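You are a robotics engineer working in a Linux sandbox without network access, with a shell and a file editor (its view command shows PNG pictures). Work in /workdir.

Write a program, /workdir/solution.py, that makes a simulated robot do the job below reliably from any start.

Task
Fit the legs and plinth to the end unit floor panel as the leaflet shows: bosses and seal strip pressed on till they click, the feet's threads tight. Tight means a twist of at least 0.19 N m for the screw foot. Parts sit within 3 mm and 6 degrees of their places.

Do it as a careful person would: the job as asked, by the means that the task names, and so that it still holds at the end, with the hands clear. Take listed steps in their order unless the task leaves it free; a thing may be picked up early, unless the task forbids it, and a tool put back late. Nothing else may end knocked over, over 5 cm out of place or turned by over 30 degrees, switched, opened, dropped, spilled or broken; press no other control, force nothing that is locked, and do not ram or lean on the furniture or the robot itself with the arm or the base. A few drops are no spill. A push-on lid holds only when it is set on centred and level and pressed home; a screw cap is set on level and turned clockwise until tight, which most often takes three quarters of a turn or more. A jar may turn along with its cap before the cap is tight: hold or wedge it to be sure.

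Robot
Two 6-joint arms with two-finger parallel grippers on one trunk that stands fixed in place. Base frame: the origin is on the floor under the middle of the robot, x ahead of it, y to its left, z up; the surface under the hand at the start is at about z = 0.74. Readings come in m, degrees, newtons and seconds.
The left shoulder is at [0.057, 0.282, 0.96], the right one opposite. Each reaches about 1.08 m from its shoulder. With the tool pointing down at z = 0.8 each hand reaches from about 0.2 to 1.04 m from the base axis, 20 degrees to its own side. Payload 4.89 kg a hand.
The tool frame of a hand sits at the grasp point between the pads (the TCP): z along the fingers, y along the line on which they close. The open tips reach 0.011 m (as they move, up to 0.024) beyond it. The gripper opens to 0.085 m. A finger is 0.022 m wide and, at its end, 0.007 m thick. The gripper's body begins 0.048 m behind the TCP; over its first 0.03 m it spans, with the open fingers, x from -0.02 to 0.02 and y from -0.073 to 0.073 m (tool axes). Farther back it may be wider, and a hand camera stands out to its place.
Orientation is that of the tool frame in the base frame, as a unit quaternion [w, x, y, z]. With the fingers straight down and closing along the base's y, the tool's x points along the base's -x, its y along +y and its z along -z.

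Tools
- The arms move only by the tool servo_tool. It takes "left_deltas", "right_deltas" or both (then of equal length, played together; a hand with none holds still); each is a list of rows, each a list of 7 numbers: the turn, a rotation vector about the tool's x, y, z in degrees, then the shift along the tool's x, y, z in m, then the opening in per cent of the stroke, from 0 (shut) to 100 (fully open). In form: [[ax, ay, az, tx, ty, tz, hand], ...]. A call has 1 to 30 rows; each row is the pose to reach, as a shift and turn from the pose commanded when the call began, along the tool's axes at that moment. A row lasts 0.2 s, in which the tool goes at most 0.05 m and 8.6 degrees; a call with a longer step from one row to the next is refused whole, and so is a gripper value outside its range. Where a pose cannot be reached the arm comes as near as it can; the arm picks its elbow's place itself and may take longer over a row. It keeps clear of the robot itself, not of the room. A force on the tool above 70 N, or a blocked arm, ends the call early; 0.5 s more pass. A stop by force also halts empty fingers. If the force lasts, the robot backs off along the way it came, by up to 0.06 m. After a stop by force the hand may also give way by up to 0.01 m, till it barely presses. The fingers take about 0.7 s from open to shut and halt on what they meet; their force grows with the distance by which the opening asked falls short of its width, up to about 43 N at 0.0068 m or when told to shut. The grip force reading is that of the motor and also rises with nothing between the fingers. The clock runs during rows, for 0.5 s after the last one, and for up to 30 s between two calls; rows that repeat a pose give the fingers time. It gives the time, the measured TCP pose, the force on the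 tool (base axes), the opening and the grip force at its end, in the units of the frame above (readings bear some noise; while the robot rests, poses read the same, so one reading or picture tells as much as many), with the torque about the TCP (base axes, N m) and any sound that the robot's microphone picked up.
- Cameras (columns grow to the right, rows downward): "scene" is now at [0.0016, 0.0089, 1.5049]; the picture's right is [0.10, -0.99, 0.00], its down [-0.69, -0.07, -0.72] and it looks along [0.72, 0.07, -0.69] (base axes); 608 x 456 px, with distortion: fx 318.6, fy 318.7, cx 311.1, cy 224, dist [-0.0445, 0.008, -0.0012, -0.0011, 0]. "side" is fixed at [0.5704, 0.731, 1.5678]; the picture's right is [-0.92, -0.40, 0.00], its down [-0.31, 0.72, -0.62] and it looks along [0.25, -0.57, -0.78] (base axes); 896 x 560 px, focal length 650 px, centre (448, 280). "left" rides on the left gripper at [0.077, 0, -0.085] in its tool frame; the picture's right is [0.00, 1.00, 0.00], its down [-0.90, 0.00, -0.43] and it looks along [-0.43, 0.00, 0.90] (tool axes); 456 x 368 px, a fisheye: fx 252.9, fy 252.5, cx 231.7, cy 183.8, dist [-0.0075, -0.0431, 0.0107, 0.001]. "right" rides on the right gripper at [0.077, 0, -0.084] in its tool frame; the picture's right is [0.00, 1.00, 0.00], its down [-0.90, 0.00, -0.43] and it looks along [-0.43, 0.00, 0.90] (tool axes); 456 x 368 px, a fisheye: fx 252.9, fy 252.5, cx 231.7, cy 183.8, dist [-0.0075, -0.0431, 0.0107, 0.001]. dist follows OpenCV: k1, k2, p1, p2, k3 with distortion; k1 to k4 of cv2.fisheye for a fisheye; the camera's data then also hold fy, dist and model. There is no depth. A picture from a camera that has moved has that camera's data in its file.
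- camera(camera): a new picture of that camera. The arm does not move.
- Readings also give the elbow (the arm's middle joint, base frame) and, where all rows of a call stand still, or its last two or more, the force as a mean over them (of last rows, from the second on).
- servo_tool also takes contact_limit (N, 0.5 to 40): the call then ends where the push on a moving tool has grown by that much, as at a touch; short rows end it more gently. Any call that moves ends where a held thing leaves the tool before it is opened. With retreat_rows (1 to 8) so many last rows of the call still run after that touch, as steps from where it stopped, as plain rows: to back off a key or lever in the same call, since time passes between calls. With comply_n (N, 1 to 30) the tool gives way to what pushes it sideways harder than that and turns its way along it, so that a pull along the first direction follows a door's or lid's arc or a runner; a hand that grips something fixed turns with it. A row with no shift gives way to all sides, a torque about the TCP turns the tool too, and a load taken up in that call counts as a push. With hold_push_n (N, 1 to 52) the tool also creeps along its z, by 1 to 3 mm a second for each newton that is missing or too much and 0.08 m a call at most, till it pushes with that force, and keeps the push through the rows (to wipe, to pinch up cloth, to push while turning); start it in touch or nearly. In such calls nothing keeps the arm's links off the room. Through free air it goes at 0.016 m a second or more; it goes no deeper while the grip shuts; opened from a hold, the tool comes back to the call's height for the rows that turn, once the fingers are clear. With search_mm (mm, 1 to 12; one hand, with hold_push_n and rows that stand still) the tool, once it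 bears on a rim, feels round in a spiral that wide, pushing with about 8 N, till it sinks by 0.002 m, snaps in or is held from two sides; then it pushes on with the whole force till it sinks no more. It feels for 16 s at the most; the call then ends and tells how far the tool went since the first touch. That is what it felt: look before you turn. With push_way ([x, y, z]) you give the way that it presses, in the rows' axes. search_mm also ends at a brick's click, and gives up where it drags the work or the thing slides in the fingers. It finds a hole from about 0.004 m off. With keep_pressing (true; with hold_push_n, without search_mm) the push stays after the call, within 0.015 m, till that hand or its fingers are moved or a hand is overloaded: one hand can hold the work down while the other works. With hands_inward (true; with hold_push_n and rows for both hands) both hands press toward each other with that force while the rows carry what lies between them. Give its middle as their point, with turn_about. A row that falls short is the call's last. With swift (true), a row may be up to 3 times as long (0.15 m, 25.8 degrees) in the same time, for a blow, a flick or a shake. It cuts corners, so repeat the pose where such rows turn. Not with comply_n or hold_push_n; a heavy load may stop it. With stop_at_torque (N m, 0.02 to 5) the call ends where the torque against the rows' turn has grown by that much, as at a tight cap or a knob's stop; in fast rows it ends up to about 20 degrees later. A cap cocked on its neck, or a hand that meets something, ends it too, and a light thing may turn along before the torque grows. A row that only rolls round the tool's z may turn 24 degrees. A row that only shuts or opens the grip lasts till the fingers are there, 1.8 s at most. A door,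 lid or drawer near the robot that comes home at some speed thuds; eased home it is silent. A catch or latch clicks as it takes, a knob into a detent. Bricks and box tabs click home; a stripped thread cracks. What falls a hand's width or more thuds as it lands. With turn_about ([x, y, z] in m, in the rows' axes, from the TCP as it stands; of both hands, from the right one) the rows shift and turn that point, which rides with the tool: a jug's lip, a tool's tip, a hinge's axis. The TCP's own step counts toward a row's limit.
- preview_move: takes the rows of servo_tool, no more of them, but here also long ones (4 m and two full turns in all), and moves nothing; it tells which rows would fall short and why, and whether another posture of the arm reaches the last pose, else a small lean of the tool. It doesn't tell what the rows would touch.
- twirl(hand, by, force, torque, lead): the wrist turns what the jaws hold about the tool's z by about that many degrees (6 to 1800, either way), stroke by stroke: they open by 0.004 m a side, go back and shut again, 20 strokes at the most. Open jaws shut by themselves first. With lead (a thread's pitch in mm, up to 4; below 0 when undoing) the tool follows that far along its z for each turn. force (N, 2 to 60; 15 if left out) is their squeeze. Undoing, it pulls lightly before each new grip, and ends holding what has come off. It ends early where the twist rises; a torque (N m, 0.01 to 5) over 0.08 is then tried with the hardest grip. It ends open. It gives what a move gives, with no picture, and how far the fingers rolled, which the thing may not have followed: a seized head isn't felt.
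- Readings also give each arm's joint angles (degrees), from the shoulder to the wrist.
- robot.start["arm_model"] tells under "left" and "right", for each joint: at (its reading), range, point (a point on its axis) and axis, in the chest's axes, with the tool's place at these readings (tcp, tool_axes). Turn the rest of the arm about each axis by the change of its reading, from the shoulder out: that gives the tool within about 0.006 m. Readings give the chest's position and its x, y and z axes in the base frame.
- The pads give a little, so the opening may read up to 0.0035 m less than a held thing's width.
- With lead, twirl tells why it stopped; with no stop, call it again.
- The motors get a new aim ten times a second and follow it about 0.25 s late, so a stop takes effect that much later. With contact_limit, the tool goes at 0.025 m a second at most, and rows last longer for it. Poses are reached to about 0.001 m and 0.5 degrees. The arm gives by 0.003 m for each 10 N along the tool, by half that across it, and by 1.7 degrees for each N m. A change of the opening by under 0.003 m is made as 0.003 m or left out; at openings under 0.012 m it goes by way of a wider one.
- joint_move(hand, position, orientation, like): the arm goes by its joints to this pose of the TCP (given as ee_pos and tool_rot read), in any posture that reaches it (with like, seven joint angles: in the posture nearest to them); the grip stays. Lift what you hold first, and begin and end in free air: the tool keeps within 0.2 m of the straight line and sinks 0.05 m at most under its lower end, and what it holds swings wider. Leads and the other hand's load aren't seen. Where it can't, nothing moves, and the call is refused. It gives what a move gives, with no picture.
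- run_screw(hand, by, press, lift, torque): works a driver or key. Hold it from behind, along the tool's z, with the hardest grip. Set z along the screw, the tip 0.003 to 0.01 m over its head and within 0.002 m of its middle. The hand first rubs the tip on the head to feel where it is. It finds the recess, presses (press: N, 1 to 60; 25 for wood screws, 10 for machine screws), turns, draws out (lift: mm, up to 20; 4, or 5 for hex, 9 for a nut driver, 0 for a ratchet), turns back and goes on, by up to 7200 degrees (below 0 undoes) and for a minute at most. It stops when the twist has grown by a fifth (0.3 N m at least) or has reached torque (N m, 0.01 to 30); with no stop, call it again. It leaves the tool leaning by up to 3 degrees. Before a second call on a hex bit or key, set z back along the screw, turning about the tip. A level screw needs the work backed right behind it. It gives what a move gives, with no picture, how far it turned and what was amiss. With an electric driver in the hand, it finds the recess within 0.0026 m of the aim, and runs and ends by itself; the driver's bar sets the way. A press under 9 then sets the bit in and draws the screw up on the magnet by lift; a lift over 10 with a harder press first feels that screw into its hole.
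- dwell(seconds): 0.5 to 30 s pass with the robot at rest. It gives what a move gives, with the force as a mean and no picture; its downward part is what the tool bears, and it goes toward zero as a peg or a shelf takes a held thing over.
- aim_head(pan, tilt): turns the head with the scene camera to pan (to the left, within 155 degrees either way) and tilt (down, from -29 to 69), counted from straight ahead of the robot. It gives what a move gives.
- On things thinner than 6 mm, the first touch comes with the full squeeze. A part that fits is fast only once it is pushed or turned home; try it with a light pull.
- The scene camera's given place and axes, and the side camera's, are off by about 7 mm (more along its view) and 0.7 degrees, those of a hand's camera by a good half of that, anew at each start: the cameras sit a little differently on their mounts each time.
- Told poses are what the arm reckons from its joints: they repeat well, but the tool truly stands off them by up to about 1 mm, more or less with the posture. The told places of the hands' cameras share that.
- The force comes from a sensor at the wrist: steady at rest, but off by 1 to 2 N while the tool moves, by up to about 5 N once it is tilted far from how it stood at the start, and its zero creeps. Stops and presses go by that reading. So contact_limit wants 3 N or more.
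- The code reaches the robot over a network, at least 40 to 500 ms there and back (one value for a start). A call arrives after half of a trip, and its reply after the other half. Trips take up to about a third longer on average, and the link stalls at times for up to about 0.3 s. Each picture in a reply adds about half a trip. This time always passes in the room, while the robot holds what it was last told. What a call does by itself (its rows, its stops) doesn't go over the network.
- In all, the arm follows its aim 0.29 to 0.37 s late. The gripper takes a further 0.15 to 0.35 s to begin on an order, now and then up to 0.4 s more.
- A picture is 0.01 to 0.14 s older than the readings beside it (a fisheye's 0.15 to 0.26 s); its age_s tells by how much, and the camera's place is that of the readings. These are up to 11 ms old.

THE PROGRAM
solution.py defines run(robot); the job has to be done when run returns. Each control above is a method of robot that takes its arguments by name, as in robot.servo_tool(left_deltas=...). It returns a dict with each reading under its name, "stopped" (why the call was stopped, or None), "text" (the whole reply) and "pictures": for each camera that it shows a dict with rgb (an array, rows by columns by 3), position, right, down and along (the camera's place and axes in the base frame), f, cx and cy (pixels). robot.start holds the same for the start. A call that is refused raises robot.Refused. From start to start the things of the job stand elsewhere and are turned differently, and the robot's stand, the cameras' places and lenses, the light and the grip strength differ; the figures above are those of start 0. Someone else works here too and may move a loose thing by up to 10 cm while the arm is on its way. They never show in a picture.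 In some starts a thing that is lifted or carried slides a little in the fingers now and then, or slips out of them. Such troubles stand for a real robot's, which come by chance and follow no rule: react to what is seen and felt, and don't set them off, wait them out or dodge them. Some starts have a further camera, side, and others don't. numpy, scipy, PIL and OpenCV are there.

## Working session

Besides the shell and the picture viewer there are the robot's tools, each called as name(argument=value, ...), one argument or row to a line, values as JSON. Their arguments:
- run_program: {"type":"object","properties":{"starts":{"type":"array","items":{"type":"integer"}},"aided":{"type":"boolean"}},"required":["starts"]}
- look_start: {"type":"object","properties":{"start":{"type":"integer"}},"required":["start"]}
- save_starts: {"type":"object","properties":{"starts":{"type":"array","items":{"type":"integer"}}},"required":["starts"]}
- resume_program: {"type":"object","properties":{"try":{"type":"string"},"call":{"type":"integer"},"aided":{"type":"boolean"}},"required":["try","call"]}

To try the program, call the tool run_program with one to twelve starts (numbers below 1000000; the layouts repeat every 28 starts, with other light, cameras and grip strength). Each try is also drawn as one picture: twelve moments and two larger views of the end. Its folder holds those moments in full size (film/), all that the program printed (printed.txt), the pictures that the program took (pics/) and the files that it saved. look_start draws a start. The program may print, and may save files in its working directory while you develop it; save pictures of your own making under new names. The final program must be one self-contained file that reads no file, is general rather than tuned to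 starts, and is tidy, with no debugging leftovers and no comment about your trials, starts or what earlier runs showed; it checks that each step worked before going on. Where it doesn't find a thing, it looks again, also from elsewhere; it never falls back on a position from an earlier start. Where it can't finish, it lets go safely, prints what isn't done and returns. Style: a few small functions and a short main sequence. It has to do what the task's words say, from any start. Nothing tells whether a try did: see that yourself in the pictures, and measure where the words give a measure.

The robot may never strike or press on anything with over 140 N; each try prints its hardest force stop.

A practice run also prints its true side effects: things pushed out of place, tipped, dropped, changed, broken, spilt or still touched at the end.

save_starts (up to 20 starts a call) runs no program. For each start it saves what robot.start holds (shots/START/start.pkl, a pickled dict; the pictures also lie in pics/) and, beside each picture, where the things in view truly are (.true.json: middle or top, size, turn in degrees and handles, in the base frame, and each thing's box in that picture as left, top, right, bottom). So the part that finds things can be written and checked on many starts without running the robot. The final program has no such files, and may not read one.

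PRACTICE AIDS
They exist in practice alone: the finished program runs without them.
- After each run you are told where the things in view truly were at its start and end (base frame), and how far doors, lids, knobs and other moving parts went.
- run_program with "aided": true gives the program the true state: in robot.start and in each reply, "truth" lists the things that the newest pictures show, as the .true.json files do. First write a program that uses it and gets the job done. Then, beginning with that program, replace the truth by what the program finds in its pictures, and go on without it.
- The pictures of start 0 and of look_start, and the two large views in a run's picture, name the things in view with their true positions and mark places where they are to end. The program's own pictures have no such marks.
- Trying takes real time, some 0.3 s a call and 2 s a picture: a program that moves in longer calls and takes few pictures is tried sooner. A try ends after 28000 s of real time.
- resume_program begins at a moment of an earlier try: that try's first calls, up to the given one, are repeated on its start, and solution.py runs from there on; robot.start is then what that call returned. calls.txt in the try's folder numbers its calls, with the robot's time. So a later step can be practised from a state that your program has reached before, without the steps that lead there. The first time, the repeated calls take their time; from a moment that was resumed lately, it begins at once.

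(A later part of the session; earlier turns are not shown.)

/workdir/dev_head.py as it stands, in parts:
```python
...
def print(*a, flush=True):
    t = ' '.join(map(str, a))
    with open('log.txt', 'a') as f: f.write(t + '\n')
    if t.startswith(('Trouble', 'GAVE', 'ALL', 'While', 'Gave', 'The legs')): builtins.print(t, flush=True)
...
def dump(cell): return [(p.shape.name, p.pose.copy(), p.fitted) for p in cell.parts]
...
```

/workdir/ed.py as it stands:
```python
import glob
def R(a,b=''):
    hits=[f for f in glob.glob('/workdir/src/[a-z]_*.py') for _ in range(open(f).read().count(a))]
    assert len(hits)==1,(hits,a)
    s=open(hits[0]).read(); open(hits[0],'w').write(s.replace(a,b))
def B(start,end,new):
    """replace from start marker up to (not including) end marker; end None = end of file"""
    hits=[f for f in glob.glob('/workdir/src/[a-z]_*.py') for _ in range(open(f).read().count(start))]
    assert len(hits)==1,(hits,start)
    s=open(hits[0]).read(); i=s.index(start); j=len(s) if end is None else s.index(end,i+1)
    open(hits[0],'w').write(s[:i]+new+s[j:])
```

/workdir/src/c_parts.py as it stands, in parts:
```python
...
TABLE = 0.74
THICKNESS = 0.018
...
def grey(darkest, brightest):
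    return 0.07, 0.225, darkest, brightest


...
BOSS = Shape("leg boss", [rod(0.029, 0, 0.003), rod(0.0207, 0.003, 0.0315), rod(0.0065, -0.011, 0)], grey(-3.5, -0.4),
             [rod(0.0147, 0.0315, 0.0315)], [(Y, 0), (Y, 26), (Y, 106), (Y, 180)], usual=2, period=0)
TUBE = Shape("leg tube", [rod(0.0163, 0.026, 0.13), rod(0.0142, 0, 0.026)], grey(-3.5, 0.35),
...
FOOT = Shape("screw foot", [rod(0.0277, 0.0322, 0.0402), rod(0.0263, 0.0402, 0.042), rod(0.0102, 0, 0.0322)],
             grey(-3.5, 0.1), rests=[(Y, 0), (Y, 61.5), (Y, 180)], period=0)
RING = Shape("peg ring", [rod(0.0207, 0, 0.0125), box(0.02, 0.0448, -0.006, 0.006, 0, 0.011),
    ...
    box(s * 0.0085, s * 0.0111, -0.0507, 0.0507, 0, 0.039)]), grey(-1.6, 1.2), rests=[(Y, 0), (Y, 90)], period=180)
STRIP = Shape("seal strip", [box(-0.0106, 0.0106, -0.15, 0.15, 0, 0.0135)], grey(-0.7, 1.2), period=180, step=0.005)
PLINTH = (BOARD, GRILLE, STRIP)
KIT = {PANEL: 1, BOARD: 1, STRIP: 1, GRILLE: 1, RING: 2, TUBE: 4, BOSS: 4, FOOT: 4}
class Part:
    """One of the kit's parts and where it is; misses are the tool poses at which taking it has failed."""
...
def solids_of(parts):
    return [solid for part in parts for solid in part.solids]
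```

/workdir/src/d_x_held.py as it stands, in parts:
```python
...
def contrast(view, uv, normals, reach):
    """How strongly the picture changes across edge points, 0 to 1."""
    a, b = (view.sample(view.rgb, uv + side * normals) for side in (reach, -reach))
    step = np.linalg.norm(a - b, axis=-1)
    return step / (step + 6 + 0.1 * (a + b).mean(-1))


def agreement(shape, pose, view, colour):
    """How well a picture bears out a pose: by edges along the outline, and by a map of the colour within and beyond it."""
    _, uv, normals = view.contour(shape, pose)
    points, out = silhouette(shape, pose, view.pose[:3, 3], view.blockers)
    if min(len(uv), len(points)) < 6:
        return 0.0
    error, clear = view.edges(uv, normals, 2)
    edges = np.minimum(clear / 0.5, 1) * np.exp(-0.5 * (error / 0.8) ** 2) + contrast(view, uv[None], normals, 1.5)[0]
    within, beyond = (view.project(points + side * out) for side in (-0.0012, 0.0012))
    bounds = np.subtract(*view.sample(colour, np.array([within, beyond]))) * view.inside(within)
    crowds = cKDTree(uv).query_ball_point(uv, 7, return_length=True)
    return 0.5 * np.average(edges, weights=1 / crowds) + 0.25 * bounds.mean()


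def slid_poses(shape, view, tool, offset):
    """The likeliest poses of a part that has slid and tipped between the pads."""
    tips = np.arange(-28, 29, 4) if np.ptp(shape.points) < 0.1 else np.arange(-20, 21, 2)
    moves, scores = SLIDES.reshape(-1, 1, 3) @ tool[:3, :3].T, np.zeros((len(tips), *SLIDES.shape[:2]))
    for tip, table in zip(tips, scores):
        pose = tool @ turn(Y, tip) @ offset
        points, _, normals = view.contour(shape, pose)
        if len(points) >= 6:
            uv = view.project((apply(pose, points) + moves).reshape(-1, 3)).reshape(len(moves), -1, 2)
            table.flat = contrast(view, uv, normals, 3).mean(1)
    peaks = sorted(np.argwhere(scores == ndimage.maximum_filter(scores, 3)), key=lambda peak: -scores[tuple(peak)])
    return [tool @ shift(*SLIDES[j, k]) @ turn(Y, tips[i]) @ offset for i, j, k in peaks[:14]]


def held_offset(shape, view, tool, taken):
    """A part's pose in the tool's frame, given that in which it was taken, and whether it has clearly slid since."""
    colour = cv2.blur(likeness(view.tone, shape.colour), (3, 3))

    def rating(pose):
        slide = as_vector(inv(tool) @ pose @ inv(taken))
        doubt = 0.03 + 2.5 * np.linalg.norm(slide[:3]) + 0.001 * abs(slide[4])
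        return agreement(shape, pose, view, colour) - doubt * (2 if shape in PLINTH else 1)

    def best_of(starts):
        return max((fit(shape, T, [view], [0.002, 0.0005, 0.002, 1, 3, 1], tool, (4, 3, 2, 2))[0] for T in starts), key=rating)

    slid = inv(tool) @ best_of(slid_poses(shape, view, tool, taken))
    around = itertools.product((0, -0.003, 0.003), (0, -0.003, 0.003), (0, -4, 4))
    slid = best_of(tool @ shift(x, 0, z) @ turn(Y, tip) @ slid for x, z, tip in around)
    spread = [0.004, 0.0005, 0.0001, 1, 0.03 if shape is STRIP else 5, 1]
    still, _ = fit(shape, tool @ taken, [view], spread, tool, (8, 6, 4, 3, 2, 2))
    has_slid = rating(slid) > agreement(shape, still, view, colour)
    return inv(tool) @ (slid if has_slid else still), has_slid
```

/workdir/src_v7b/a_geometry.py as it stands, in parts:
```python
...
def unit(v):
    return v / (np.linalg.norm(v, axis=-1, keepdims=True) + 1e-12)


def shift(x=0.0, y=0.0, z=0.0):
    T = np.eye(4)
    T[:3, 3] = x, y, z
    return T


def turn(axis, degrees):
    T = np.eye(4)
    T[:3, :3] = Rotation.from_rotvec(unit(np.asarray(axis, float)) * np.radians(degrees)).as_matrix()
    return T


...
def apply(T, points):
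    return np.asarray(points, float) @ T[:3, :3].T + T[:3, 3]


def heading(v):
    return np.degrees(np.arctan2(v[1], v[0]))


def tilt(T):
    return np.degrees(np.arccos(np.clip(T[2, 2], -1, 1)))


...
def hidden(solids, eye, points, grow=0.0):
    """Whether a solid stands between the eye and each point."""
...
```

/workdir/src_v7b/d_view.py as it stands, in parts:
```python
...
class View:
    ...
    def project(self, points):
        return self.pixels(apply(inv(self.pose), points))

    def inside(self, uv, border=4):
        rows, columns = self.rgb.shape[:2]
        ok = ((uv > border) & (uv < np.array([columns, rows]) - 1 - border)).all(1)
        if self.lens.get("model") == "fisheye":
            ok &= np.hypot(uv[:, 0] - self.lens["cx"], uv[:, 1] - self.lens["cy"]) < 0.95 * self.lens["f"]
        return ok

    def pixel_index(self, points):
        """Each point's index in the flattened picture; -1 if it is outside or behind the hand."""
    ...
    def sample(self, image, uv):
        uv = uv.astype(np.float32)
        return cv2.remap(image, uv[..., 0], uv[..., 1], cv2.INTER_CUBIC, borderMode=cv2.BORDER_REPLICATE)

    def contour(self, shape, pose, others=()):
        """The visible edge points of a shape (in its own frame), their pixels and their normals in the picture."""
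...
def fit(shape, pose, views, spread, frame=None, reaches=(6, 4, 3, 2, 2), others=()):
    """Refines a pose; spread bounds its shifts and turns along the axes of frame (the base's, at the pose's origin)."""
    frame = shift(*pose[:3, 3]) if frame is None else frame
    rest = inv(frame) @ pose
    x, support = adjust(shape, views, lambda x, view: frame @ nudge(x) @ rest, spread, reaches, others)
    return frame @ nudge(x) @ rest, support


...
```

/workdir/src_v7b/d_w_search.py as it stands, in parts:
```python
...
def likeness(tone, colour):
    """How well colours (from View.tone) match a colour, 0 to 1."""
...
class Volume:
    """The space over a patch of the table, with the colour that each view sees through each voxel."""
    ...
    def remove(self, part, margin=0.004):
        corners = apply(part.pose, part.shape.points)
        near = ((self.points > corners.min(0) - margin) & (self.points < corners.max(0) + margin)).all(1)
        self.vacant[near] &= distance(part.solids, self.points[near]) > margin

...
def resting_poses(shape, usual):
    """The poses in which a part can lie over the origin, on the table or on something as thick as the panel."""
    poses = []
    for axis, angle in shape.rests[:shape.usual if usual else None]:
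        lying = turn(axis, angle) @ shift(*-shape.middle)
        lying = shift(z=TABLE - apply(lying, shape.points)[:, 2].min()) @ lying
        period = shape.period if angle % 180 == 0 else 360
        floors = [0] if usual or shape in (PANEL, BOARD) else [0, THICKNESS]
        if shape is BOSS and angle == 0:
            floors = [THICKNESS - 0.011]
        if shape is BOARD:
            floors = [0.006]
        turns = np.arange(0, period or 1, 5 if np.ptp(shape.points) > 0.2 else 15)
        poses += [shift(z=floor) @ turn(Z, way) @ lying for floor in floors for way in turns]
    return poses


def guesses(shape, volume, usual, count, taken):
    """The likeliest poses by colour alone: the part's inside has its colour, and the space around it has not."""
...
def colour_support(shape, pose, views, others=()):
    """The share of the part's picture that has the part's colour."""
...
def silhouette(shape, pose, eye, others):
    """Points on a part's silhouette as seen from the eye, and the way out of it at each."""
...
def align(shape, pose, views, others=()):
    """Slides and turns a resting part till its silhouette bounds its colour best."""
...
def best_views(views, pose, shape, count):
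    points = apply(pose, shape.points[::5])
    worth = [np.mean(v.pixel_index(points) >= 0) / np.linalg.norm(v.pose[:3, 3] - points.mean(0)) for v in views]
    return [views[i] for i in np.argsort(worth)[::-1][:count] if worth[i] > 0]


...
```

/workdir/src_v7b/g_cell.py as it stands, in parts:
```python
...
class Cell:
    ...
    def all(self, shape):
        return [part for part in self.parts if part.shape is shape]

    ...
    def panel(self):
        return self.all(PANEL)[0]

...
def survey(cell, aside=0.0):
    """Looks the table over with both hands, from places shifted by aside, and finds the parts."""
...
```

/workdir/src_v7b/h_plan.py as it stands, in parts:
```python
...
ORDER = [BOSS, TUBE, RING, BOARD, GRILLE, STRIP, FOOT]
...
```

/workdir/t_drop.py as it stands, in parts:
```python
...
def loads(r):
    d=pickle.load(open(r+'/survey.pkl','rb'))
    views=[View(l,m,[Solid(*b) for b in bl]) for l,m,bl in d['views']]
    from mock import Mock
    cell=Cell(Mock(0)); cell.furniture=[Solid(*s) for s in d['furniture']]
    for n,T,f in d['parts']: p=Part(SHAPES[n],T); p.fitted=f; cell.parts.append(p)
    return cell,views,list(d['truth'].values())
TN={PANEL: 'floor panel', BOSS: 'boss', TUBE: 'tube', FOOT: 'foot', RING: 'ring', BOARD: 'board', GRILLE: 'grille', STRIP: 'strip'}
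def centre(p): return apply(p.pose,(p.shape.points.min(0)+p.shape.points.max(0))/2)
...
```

View /workdir/v/a.png

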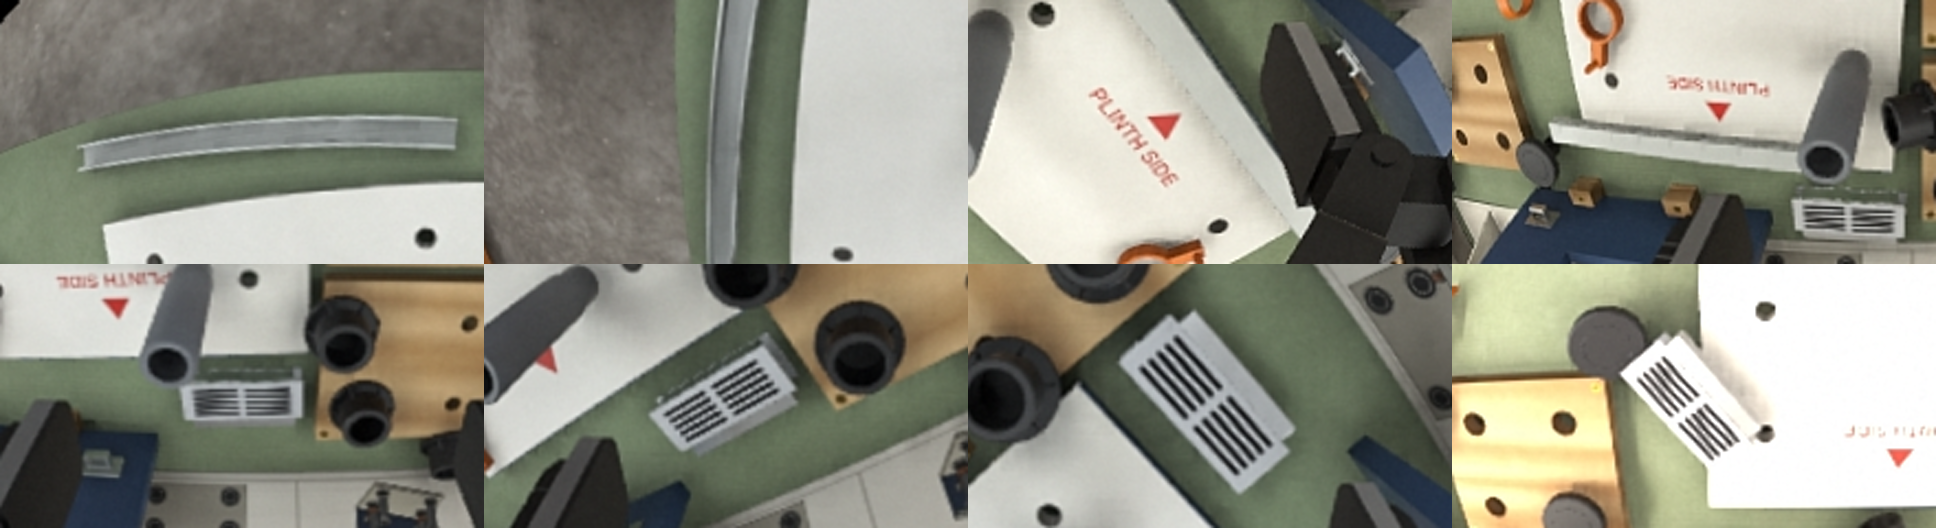

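```bash
cd /workdir && export OMP_NUM_THREADS=1 && python3 - <<'E'
from ed import *
B('def agreement(shape, pose, view, colour):','def slid_poses','''def agreement(shape, pose, view, others=()):
    """How well a picture bears out a pose: by edges along the outline, and by the colour within and beyond it."""
    eye = view.pose[:3, 3]
    _, uv, normals = view.contour(shape, pose, others)
    points, out = silhouette(shape, pose, eye, view.blockers + list(others))
    if min(len(uv), len(points)) < 6:
        return 0.0
    error, clear = view.edges(uv, normals, 2)
    edges = np.minimum(clear / 0.5, 1) * np.exp(-0.5 * (error / 0.8) ** 2) + contrast(view, uv[None], normals, 1.5)[0]
    within, beyond = (view.project(points + side * out * np.linalg.norm(points[0] - eye)) for side in (-0.009, 0.009))
    bounds = np.subtract(*likeness(view.sample(view.tone, np.array([within, beyond])), shape.colour)) * view.inside(within)
    crowds = cKDTree(uv).query_ball_point(uv, 7, return_length=True)
    return 0.5 * np.average(edges, weights=1 / crowds) + 0.25 * bounds.mean()


''')
R('''    colour = cv2.blur(likeness(view.tone, shape.colour), (3, 3))

    def rating''','''    def rating''')
R("agreement(shape, pose, view, colour) - doubt","agreement(shape, pose, view) - doubt")
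R("agreement(shape, still, view, colour)","agreement(shape, still, view)")
R('[(Y, 0), (Y, 26), (Y, 106), (Y, 180)], usual=2','[(Y, a) for a in (0, 26, 46, 66, 86, 106, 180)], usual=2')
R('rests=[(Y, 0), (Y, 61.5), (Y, 180)]','rests=[(Y, a) for a in (0, 30, 57, 90, 135, 180)]')
R('grey(-0.7, 1.2), period=180, step=0.005)','grey(-0.7, 1.2), rests=[(Y, 0), (Y, 90)],\n              period=180, step=0.005)')
R('''        if shape is BOSS and angle == 0:
''','''        if shape is BOSS and angle == 0 and usual:
''')
E
cat > src/d_y_fallen.py <<'E'


# ---------------------------------------------------------------- parts that may have fallen

def channel_shows(pose, views, others):
    """How much darker the middle of the strip's open side is than its lips; None if no view sees that side."""
    lines = [apply(pose, np.linspace([x, -0.14, 0], [x, 0.14, 0], 30)) for x in (-0.0095, 0, 0.0095)]
    steps = []
    for view in views:
        eye = view.pose[:3, 3]
        seen = (view.pixel_index(lines[1]) >= 0) & ~hidden(others, eye, lines[1]) & (unit(lines[1] - eye) @ pose[:3, 2] > 0.5)
        left, middle, right = view.sample(view.tone, np.array([view.project(line) for line in lines]))[..., 2]
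        steps += list((np.maximum(left, right) - middle)[seen])
    return np.median(steps) if len(steps) > 10 else None


def fallen_fit(shape, start, views, others, tip):
    """(rating, pose) of a fit in which the part is free to rise, to turn, and to tip by about so many degrees."""
    pose, _ = fit(shape, start, views, [0.004, 0.004, 0.003, tip, tip, 8], shift(*apply(start, shape.middle)), others=others)
    sunk = max(0, TABLE - 0.003 - apply(pose, shape.points)[:, 2].min())
    return np.mean([agreement(shape, pose, view, others) for view in views]) - 20 * sunk, pose


def how_it_lies(shape, pose, views, others):
    """(rating, pose): the best of all the ways in which a part can lie about where the pose has its middle."""
    middle = apply(pose, shape.middle)
    starts = [pose] + [shift(*middle - apply(T, shape.middle)) @ T for T in resting_poses(shape, False) if T[2, 3] < 10
                       and (shape is not STRIP or abs(T[:3, 1] @ pose[:3, 1]) > 0.995)]
    starts = list({tuple(T[:3, :3].round(2).flat): T for T in starts}.values())
    starts.sort(key=lambda T: -fallen_fit(shape, T, views[:2], others, 0.05)[0])
    level = max((fallen_fit(shape, align(shape, T, views, others), views, others, 0.05) for T in starts[:8]), key=lambda e: e[0])
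    leaning = fallen_fit(shape, level[1], views, others, 8)
    rating, pose = leaning if leaning[0] > level[0] + 0.02 else level
    for floor in (0, THICKNESS - 0.011, THICKNESS):
        rise = TABLE + floor - apply(pose, shape.points)[:, 2].min()
        if abs(rise) < 0.003:
            pose = shift(z=rise) @ pose
    return rating, pose


def rediscover(volume, shape, known, furniture):
    """(rating, part): the likeliest place of a part that may lie anyhow."""
    others, places = solids_of(known), {}
    for guess in guesses(shape, volume, False, 6, others + furniture):
        views = best_views(volume.views, guess, shape, 4)
        if views and colour_support(shape, guess, views, others) > 0.25:
            rating, pose = fallen_fit(shape, align(shape, guess, views, others), views, others, 0.05)
            place = next((p for p in places if np.linalg.norm(p - apply(pose, shape.middle)) < 0.02), tuple(apply(pose, shape.middle)))
            places[place] = max(places.get(place, (0,)), (rating, pose, views), key=lambda entry: entry[0])
    ranked = sorted((entry for entry in places.values() if entry[0] > 0), key=lambda entry: -entry[0])
    found = [how_it_lies(shape, pose, views, others) for _, pose, views in ranked[:3]]
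    return sorted(((rating, Part(shape, pose)) for rating, pose in found), key=lambda entry: -entry[0])
E
cat > t_drop4.py <<'E'
from t_drop import *
for n in sys.argv[1].split(','):
    cell,views,truth=loads(glob.glob('runs/*_start%s/survey.pkl'%n)[-1][:-11]); t0=time.time()
    for p in cell.parts[1:]:
        ts=[t for t in truth if TN[p.shape] in t['name'] and np.linalg.norm(t['centre']-centre(p))<.005]
        if not ts and p.shape is not STRIP: cell.parts.remove(p)
    y=cell.panel.pose[1,3]; vol=Volume(views,(0.58,y-.5),(1.05,y+.44))
    for p in cell.parts: vol.remove(p)
    print('==',n,'%.0f s'%(time.time()-t0)); res=[]
    for sh in ORDER:
        if len(cell.all(sh))<KIT[sh] and (len(sys.argv)<3 or any(a in sh.name for a in sys.argv[2:])):
            t0=time.time(); F=rediscover(vol,sh,cell.parts,cell.furniture); print(' ',sh.name,'lacking',KIT[sh]-len(cell.all(sh)),'%.0f s'%(time.time()-t0))
            for r,p in F:
                ts=[t for t in truth if TN[sh] in t['name']]; c=centre(p); t=min(ts,key=lambda t:np.linalg.norm(t['centre']-c)) if ts else None
                extra=''
                if sh is STRIP: extra=[channel_shows(T,views,cell.others()) for T in (p.pose,p.pose@shift(z=.0135)@turn(Y,180))]
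                print('     %.2f'%r,c.round(3),'tilt %d'%tilt(p.pose),'-' if not t or np.linalg.norm(t['centre']-c)>.03 else 'err %s true tilt %d yaw %d/%d'%((1000*(t['centre']-c)).round(0),t['tilt'],t['yaw'],heading(p.pose[:3,0])),extra,flush=True)
                res.append((r,sh.name,p.pose))
    pickle.dump(res,open('drop_%s.pkl'%n,'wb'))
E
timeout 570 python3 -u t_drop4.py 0,1
```

```text
== 0 3 s
  leg boss lacking 2 90 s
     0.96 [0.909 0.353 0.779] tilt 0 err [ 0. -1. -0.] true tilt 0 yaw -85/19 
     0.83 [0.909 0.353 0.761] tilt 179 err [ 0. -1. 18.] true tilt 0 yaw -85/-160 
     0.78 [ 0.72  -0.006  0.754] tilt 179 - 
  leg tube lacking 1 28 s
     0.92 [0.667 0.32  0.823] tilt 0 err [ 0. -0. -0.] true tilt 0 yaw -136/7 
     0.55 [0.655 0.175 0.756] tilt 90 - 
     0.54 [0.652 0.011 0.756] tilt 90 - 
  peg ring lacking 2 74 s
     1.00 [ 0.773 -0.06   0.754] tilt 0 err [ 0. -0.  1.] true tilt 0 yaw 53/142 
     0.98 [ 0.694 -0.186  0.754] tilt 0 err [ 0. -0.  1.] true tilt 0 yaw 161/-109 
     0.55 [ 0.743 -0.037  0.754] tilt 0 - 
  vent grille lacking 1 46 s
     0.66 [0.74  0.256 0.748] tilt 89 - 
     0.60 [0.814 0.256 0.748] tilt 89 - 
     0.47 [0.701 0.219 0.744] tilt 89 - 
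  seal strip lacking 1 29 s
     1.05 [0.658 0.095 0.749] tilt 9 - [None, np.float32(-0.07251498)]
     0.68 [0.881 0.13  0.751] tilt 89 - [None, None]
     0.36 [0.697 0.13  0.751] tilt 90 - [None, None]
  screw foot lacking 3 78 s
     0.96 [ 0.906 -0.247  0.761] tilt 0 - 
     0.96 [ 0.907 -0.247  0.761] tilt 0 - 
     0.58 [0.924 0.22  0.76 ] tilt 57 - 
== 1 4 s
  leg boss lacking 2 84 s
     0.99 [0.852 0.207 0.779] tilt 0 err [ 0.  1. -0.] true tilt 0 yaw -92/2 
     0.84 [0.852 0.208 0.761] tilt 179 err [ 0.  0. 18.] true tilt 0 yaw -92/-168 
     0.71 [ 0.842 -0.336  0.755] tilt 179 - 
  leg tube lacking 1 21 s
     0.90 [0.808 0.096 0.823] tilt 0 err [-1. -0. -0.] true tilt 0 yaw -83/-4 
     0.62 [0.941 0.13  0.752] tilt 90 - 
     0.61 [0.648 0.071 0.752] tilt 89 - 
  peg ring lacking 2 61 s
     0.98 [ 0.867 -0.182  0.754] tilt 0 err [-0.  0.  1.] true tilt 0 yaw -48/42 
     0.96 [ 0.847 -0.097  0.772] tilt 0 err [-0. -0.  1.] true tilt 0 yaw -90/0 
     0.45 [ 0.883 -0.104  0.758] tilt 90 - 
  vent grille lacking 1 39 s
     0.80 [0.932 0.13  0.751] tilt 90 err [ 0. -0. -0.] true tilt 90 yaw -88/176 
     0.54 [0.643 0.086 0.777] tilt 0 - 
     0.52 [0.63  0.091 0.758] tilt 89 - 
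```

```bash
cd /workdir && ls && wc -l src/*.py && cat build.sh && cat ed.py
```

```text
build.sh
dev.py
dev_head.py
drop_0.pkl
drop_1.pkl
e27.py
ed.py
ex1.py
ex10.py
ex11.py
ex12.py
ex2.py
ex3.py
ex4.py
ex5.py
ex6.py
ex7.py
ex8.py
ex9.py
f1.txt
f2.txt
heldset.py
kv.py
m1.py
m2.py
m3.py
m4.py
m5.pkl
m5.py
main1.py
main2.py
main3.py
mock.py
mont.py
off.py
pics
plotall.py
runs
shots
show.sh
slide.pkl
slide7.txt
solution.py
src
src_v1
src_v2
src_v3
src_v4
src_v5
src_v6
src_v7
src_v7b
start0
t_a1.py
t_a2.py
t_a3.py
t_b.py
t_board.py
t_c.py
t_col.py
t_d.py
t_drop.py
t_drop2.py
t_drop3.py
t_drop4.py
t_f.py
t_feet.py
t_find.py
t_foot.py
t_g.py
t_g2.py
t_g3.py
t_g4.py
t_hover.py
t_l.py
t_m.py
t_m2.py
t_m3.py
t_miss.py
t_plan.py
t_r2.py
t_ring.py
t_route.py
t_slide.py
t_slide10.py
t_slide2.py
t_slide3.py
t_slide4.py
t_slide5.py
t_slide6.py
t_slide7.py
t_slide8.py
t_slide9.py
t_strip.py
t_strip2.py
t_survey.py
t_tri.py
t_turn.py
t_v.py
t_x.py
t_y.py
t_z.py
truths.py
undef.py
v
  146 src/a_geometry.py
   30 src/b_hand.py
   76 src/c_parts.py
  150 src/d_view.py
  213 src/d_w_search.py
   60 src/d_x_held.py
   52 src/d_y_fallen.py
   30 src/e_room.py
  219 src/f_arm.py
  135 src/g_cell.py
  153 src/h_plan.py
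  100 src/i_skills.py
  176 src/j_steps.py
  149 src/k_feet.py
   71 src/l_main.py
 1760 total
#!/bin/bash
# build.sh [extra.py [state.pkl]] : development build
cd /workdir; cat src/[a-z]_*.py dev_head.py $1 > solution.py
if [ -n "$2" ]; then echo "STATE = '$(base64 -w0 $2)'" >> solution.py; fi
python3 -c "import ast;ast.parse(open('solution.py').read())"
import glob
def R(a,b=''):
    hits=[f for f in glob.glob('/workdir/src/[a-z]_*.py') for _ in range(open(f).read().count(a))]
    assert len(hits)==1,(hits,a)
    s=open(hits[0]).read(); open(hits[0],'w').write(s.replace(a,b))
def B(start,end,new):
    """replace from start marker up to (not including) end marker; end None = end of file"""
    hits=[f for f in glob.glob('/workdir/src/[a-z]_*.py') for _ in range(open(f).read().count(start))]
    assert len(hits)==1,(hits,start)
    s=open(hits[0]).read(); i=s.index(start); j=len(s) if end is None else s.index(end,i+1)
    open(hits[0],'w').write(s[:i]+new+s[j:])
```

```bash
cd /workdir && cat src/a_geometry.py src/b_hand.py src/c_parts.py
```

```text
import itertools
from collections import namedtuple

import cv2
import numpy as np
from scipy import ndimage
from scipy.spatial import cKDTree
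from scipy.spatial.transform import Rotation

# ---------------------------------------------------------------- poses (4 x 4 matrices, m and degrees)

X, Y, Z = np.eye(3)
inv = np.linalg.inv


def unit(v):
    return v / (np.linalg.norm(v, axis=-1, keepdims=True) + 1e-12)


def shift(x=0.0, y=0.0, z=0.0):
    T = np.eye(4)
    T[:3, 3] = x, y, z
    return T


def turn(axis, degrees):
    T = np.eye(4)
    T[:3, :3] = Rotation.from_rotvec(unit(np.asarray(axis, float)) * np.radians(degrees)).as_matrix()
    return T


def nudge(v):
    """The pose of a shift v[:3] and a rotation vector v[3:] in degrees."""
    T = shift(*v[:3])
    T[:3, :3] = Rotation.from_rotvec(np.radians(v[3:6])).as_matrix()
    return T


def as_vector(T):
    return np.r_[T[:3, 3], np.degrees(Rotation.from_matrix(T[:3, :3]).as_rotvec())]


def apply(T, points):
    return np.asarray(points, float) @ T[:3, :3].T + T[:3, 3]


def heading(v):
    return np.degrees(np.arctan2(v[1], v[0]))


def tilt(T):
    return np.degrees(np.arccos(np.clip(T[2, 2], -1, 1)))


def wrap(degrees):
    return (degrees + 180) % 360 - 180


# ---------------------------------------------------------------- solids: boxes and upright cylinders

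Solid = namedtuple("Solid", "pose half round")


def box(x0, x1, y0, y1, z0, z1):
    lo, hi = np.array([x0, y0, z0]), np.array([x1, y1, z1])
    return Solid(shift(*(lo + hi) / 2), np.abs(hi - lo) / 2, False)


def rod(radius, z0, z1, x=0.0, y=0.0):
    return Solid(shift(x, y, (z0 + z1) / 2), np.array([radius, radius, abs(z1 - z0) / 2]), True)


def placed(T, solids):
    return [s._replace(pose=T @ s.pose) for s in solids]


def distance(solids, points):
    """Signed distance from each point to the nearest solid."""
    best = np.full(len(points), 1.0)
    for s in solids:
        p = (points - s.pose[:3, 3]) @ s.pose[:3, :3]
        if s.round:
            d = np.c_[np.hypot(p[:, 0], p[:, 1]) - s.half[0], np.abs(p[:, 2]) - s.half[2]]
        else:
            d = np.abs(p) - s.half
        best = np.minimum(best, np.linalg.norm(np.maximum(d, 0), axis=1) + np.minimum(d.max(1), 0))
    return best


def hidden(solids, eye, points, grow=0.0):
    """Whether a solid stands between the eye and each point."""
    out = np.zeros(len(points), bool)
    for s in solids:
        o = (eye - s.pose[:3, 3]) @ s.pose[:3, :3]
        d = (points - eye) @ s.pose[:3, :3] + 1e-12
        half = s.half + grow
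        a, b = (-half - o) / d, (half - o) / d
        near, far = np.minimum(a, b).max(1), np.maximum(a, b).min(1)
        if s.round:
            dd, od = (d[:, :2] ** 2).sum(1), d[:, :2] @ o[:2]
            root = np.sqrt(np.maximum(od ** 2 - dd * (o[:2] @ o[:2] - half[0] ** 2), 0))
            near, far = np.maximum(near, (-od - root) / dd), np.minimum(far, (-od + root) / dd)
        out |= np.maximum(near, 0) < np.minimum(far, 1)
    return out


def lattice(solids, step):
    """Points that fill the solids, their surfaces included."""
    points = []
    for s in solids:
        axes = [np.linspace(-h, h, int(2 * h / step) + 2) for h in s.half]
        p = np.stack(np.meshgrid(*axes), -1).reshape(-1, 3)
        if s.round:
            p[:, :2] *= (np.abs(p[:, :2]).max(1) / (np.hypot(p[:, 0], p[:, 1]) + 1e-12))[:, None]
        points.append(apply(s.pose, p))
    return np.vstack(points)


def outline(solids, eye, step):
    """Points on the edges, rims and silhouettes of the solids, and the direction of the edge at each."""
    points, along = [], []

    def line(s, a, b):
        n = max(2, int(np.linalg.norm(b - a) / step))
        points.append(apply(s.pose, a + np.outer((np.arange(n) + 0.5) / n, b - a)))
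        along.append(np.tile(s.pose[:3, :3] @ unit(b - a), (n, 1)))

    for s in solids:
        if s.round:
            a = np.linspace(0, 2 * np.pi, max(12, int(2 * np.pi * s.half[0] / step)), endpoint=False)
            for z in {-s.half[2], s.half[2]}:
                points.append(apply(s.pose, np.c_[s.half[0] * np.cos(a), s.half[0] * np.sin(a), z + 0 * a]))
                along.append(np.c_[-np.sin(a), np.cos(a), 0 * a] @ s.pose[:3, :3].T)
            o = (eye - s.pose[:3, 3]) @ s.pose[:3, :3]
            if s.half[2] > 0.002 and np.hypot(o[0], o[1]) > 1.05 * s.half[0]:
                for sign in (-1, 1):
                    a = np.arctan2(o[1], o[0]) + sign * np.arccos(s.half[0] / np.hypot(o[0], o[1]))
                    p = s.half[0] * np.array([np.cos(a), np.sin(a), 0])
                    line(s, p - s.half[2] * Z, p + s.half[2] * Z)
        else:
            for i, u, v in itertools.product(range(3), (-1, 1), (-1, 1)):
                if s.half[i] > 0.002:
                    line(s, np.roll([-1, u, v], i) * s.half, np.roll([1, u, v], i) * s.half)
    return np.vstack(points), np.vstack(along)


# ---------------------------------------------------------------- the hand's shape

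STROKE = 0.085
DOWN = turn(Y, 180)
CAMERA = shift(0.077, 0, -0.085) @ turn(Y, -25.5) @ turn(Z, 90)


def tip_reach(opening):
    """How far the fingertips reach beyond the TCP."""
    return np.sqrt(0.0575 ** 2 - (opening / 2 - 0.0057) ** 2) - 0.033


def hand_solids(opening):
    w, tip = opening / 2, tip_reach(opening)
    spread = np.degrees(np.arcsin((w - 0.0057) / 0.0575))
    solids = [box(-0.031, 0.031, -0.04, 0.04, -0.09, -0.065), rod(0.039, -0.2, -0.09),
              box(-0.06, -0.03, -0.02, 0.02, -0.12, -0.08)]
    for s in (-1, 1):
        solids += [box(-0.011, 0.011, s * w, s * (w + 0.0075), tip - 0.038, tip),
                   box(-0.008, 0.008, s * w, s * (w + 0.014), tip - 0.038, tip - 0.012),
                   box(-0.0175, 0.0175, s * (w + 0.002), s * (w + 0.032), -0.06, tip - 0.037),
                   box(-0.0175, 0.0175, s * 0.02, s * (0.06 + w / 3), -0.09, -0.055)]
        solids += placed(shift(0, s * 0.013, -0.083) @ turn(X, -s * spread), [box(-0.0195, 0.0195, -0.006, 0.006, 0, 0.062)])
    return solids


CAMERA_SOLIDS = placed(CAMERA, [box(-0.014, 0.014, -0.014, 0.014, -0.028, 0.001)]) + [
    box(0.035, 0.075, -0.005, 0.005, -0.125, -0.1)]


# ---------------------------------------------------------------- the parts

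TABLE = 0.74
THICKNESS = 0.018
LEGS = [(x, y) for x in (0.0335, -0.0615) for y in (0.105, -0.105)]

# Colours as (log red/green, log blue/green, darkest, brightest), relative to the table's green.
GREEN, WOOD = (0, 0, -1.6, 0.8), (0.27, -0.12, -1.6, 0.8)
ORANGE, BLUE = (0.62, -0.48, -1.6, 0.8), (-0.22, 0.6, -2.6, 0.3)


def grey(darkest, brightest):
    return 0.07, 0.225, darkest, brightest


class Shape:
    """A kind of part. marks are further edges on it; rests are the tilts (axis, degrees) at which it can lie,
    the usual ones first; period is the turn about its z after which it looks the same (0: any turn);
    bore is the radius of a hole right through it."""

    def __init__(self, name, solids, colour, marks=(), rests=((Y, 0),), usual=1, period=360, step=0.003, bore=-1):
        self.name, self.solids, self.colour, self.marks = name, solids, colour, list(marks)
        self.drawn = solids + self.marks
        self.rests, self.usual, self.period, self.step = rests, usual, period, step
        self.points = lattice(solids, 0.008)
        self.middle = self.points.mean(0)
        cloud = np.random.default_rng(0).uniform(self.points.min(0) - 0.016, self.points.max(0) + 0.016, (20000, 3))
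        depth = np.maximum(distance(solids, cloud), bore - np.hypot(cloud[:, 0], cloud[:, 1]))
        self.inside, self.around = cloud[depth < -0.001][:90], cloud[(depth > 0.007) & (depth < 0.016)][:110]


def both(make):
    return [solid for s in (1, -1) for solid in make(s)]


PANEL = Shape("floor panel", [box(-0.0995, 0.0995, -0.15, 0.15, -THICKNESS, 0)], grey(0.1, 1.2),
              [rod(0.007, 0, 0, x, y) for x, y in LEGS], step=0.004)
BOSS = Shape("leg boss", [rod(0.029, 0, 0.003), rod(0.0207, 0.003, 0.0315), rod(0.0065, -0.011, 0)], grey(-3.5, -0.4),
             [rod(0.0147, 0.0315, 0.0315)], [(Y, a) for a in (0, 26, 46, 66, 86, 106, 180)], usual=2, period=0)
TUBE = Shape("leg tube", [rod(0.0163, 0.026, 0.13), rod(0.0142, 0, 0.026)], grey(-3.5, 0.35),
             [rod(0.011, 0.13, 0.13)], [(Y, 0), (Y, 90)], period=0)
FOOT = Shape("screw foot", [rod(0.0277, 0.0322, 0.0402), rod(0.0263, 0.0402, 0.042), rod(0.0102, 0, 0.0322)],
             grey(-3.5, 0.1), rests=[(Y, a) for a in (0, 30, 57, 90, 135, 180)], period=0)
RING = Shape("peg ring", [rod(0.0207, 0, 0.0125), box(0.02, 0.0448, -0.006, 0.006, 0, 0.011),
                          rod(0.0032, 0.011, 0.028, 0.0401)], ORANGE,
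             [rod(0.017, 0.0125, 0.0125)], [(Y, 0), (Y, 164), (X, 90), (X, -90)], step=0.002, bore=0.017)
BOARD = Shape("plinth board", [box(-0.008, 0.008, -0.15, 0.15, 0, 0.09)] + both(lambda s: [
    box(-0.008, 0.008, s * 0.0452, s * 0.15, 0.09, 0.14), box(-0.0237, -0.008, s * 0.094, s * 0.116, 0.046, 0.054)]), BLUE,
    both(lambda s: [box(-0.009, -0.008, s * 0.085, s * 0.125, 0.0375, 0.0625)]), step=0.004)
GRILLE = Shape("vent grille", [box(-0.0076, 0.0076, -0.0442, 0.0442, 0, 0.05)] + both(lambda s: [
    box(s * 0.0085, s * 0.0111, -0.0507, 0.0507, 0, 0.039)]), grey(-1.6, 1.2), rests=[(Y, 0), (Y, 90)], period=180)
STRIP = Shape("seal strip", [box(-0.0106, 0.0106, -0.15, 0.15, 0, 0.0135)], grey(-0.7, 1.2), rests=[(Y, 0), (Y, 90)],
              period=180, step=0.005)
PLINTH = (BOARD, GRILLE, STRIP)
KIT = {PANEL: 1, BOARD: 1, STRIP: 1, GRILLE: 1, RING: 2, TUBE: 4, BOSS: 4, FOOT: 4}


class Part:
    """One of the kit's parts and where it is; misses are the tool poses at which taking it has failed."""

    def __init__(self, shape, pose):
        self.shape, self.pose, self.fitted, self.misses = shape, pose, False, []

    @property
    def solids(self):
        return placed(self.pose, self.shape.solids)

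    @property
    def middle(self):
        return apply(self.pose, self.shape.middle)


def solids_of(parts):
    return [solid for part in parts for solid in part.solids]
```

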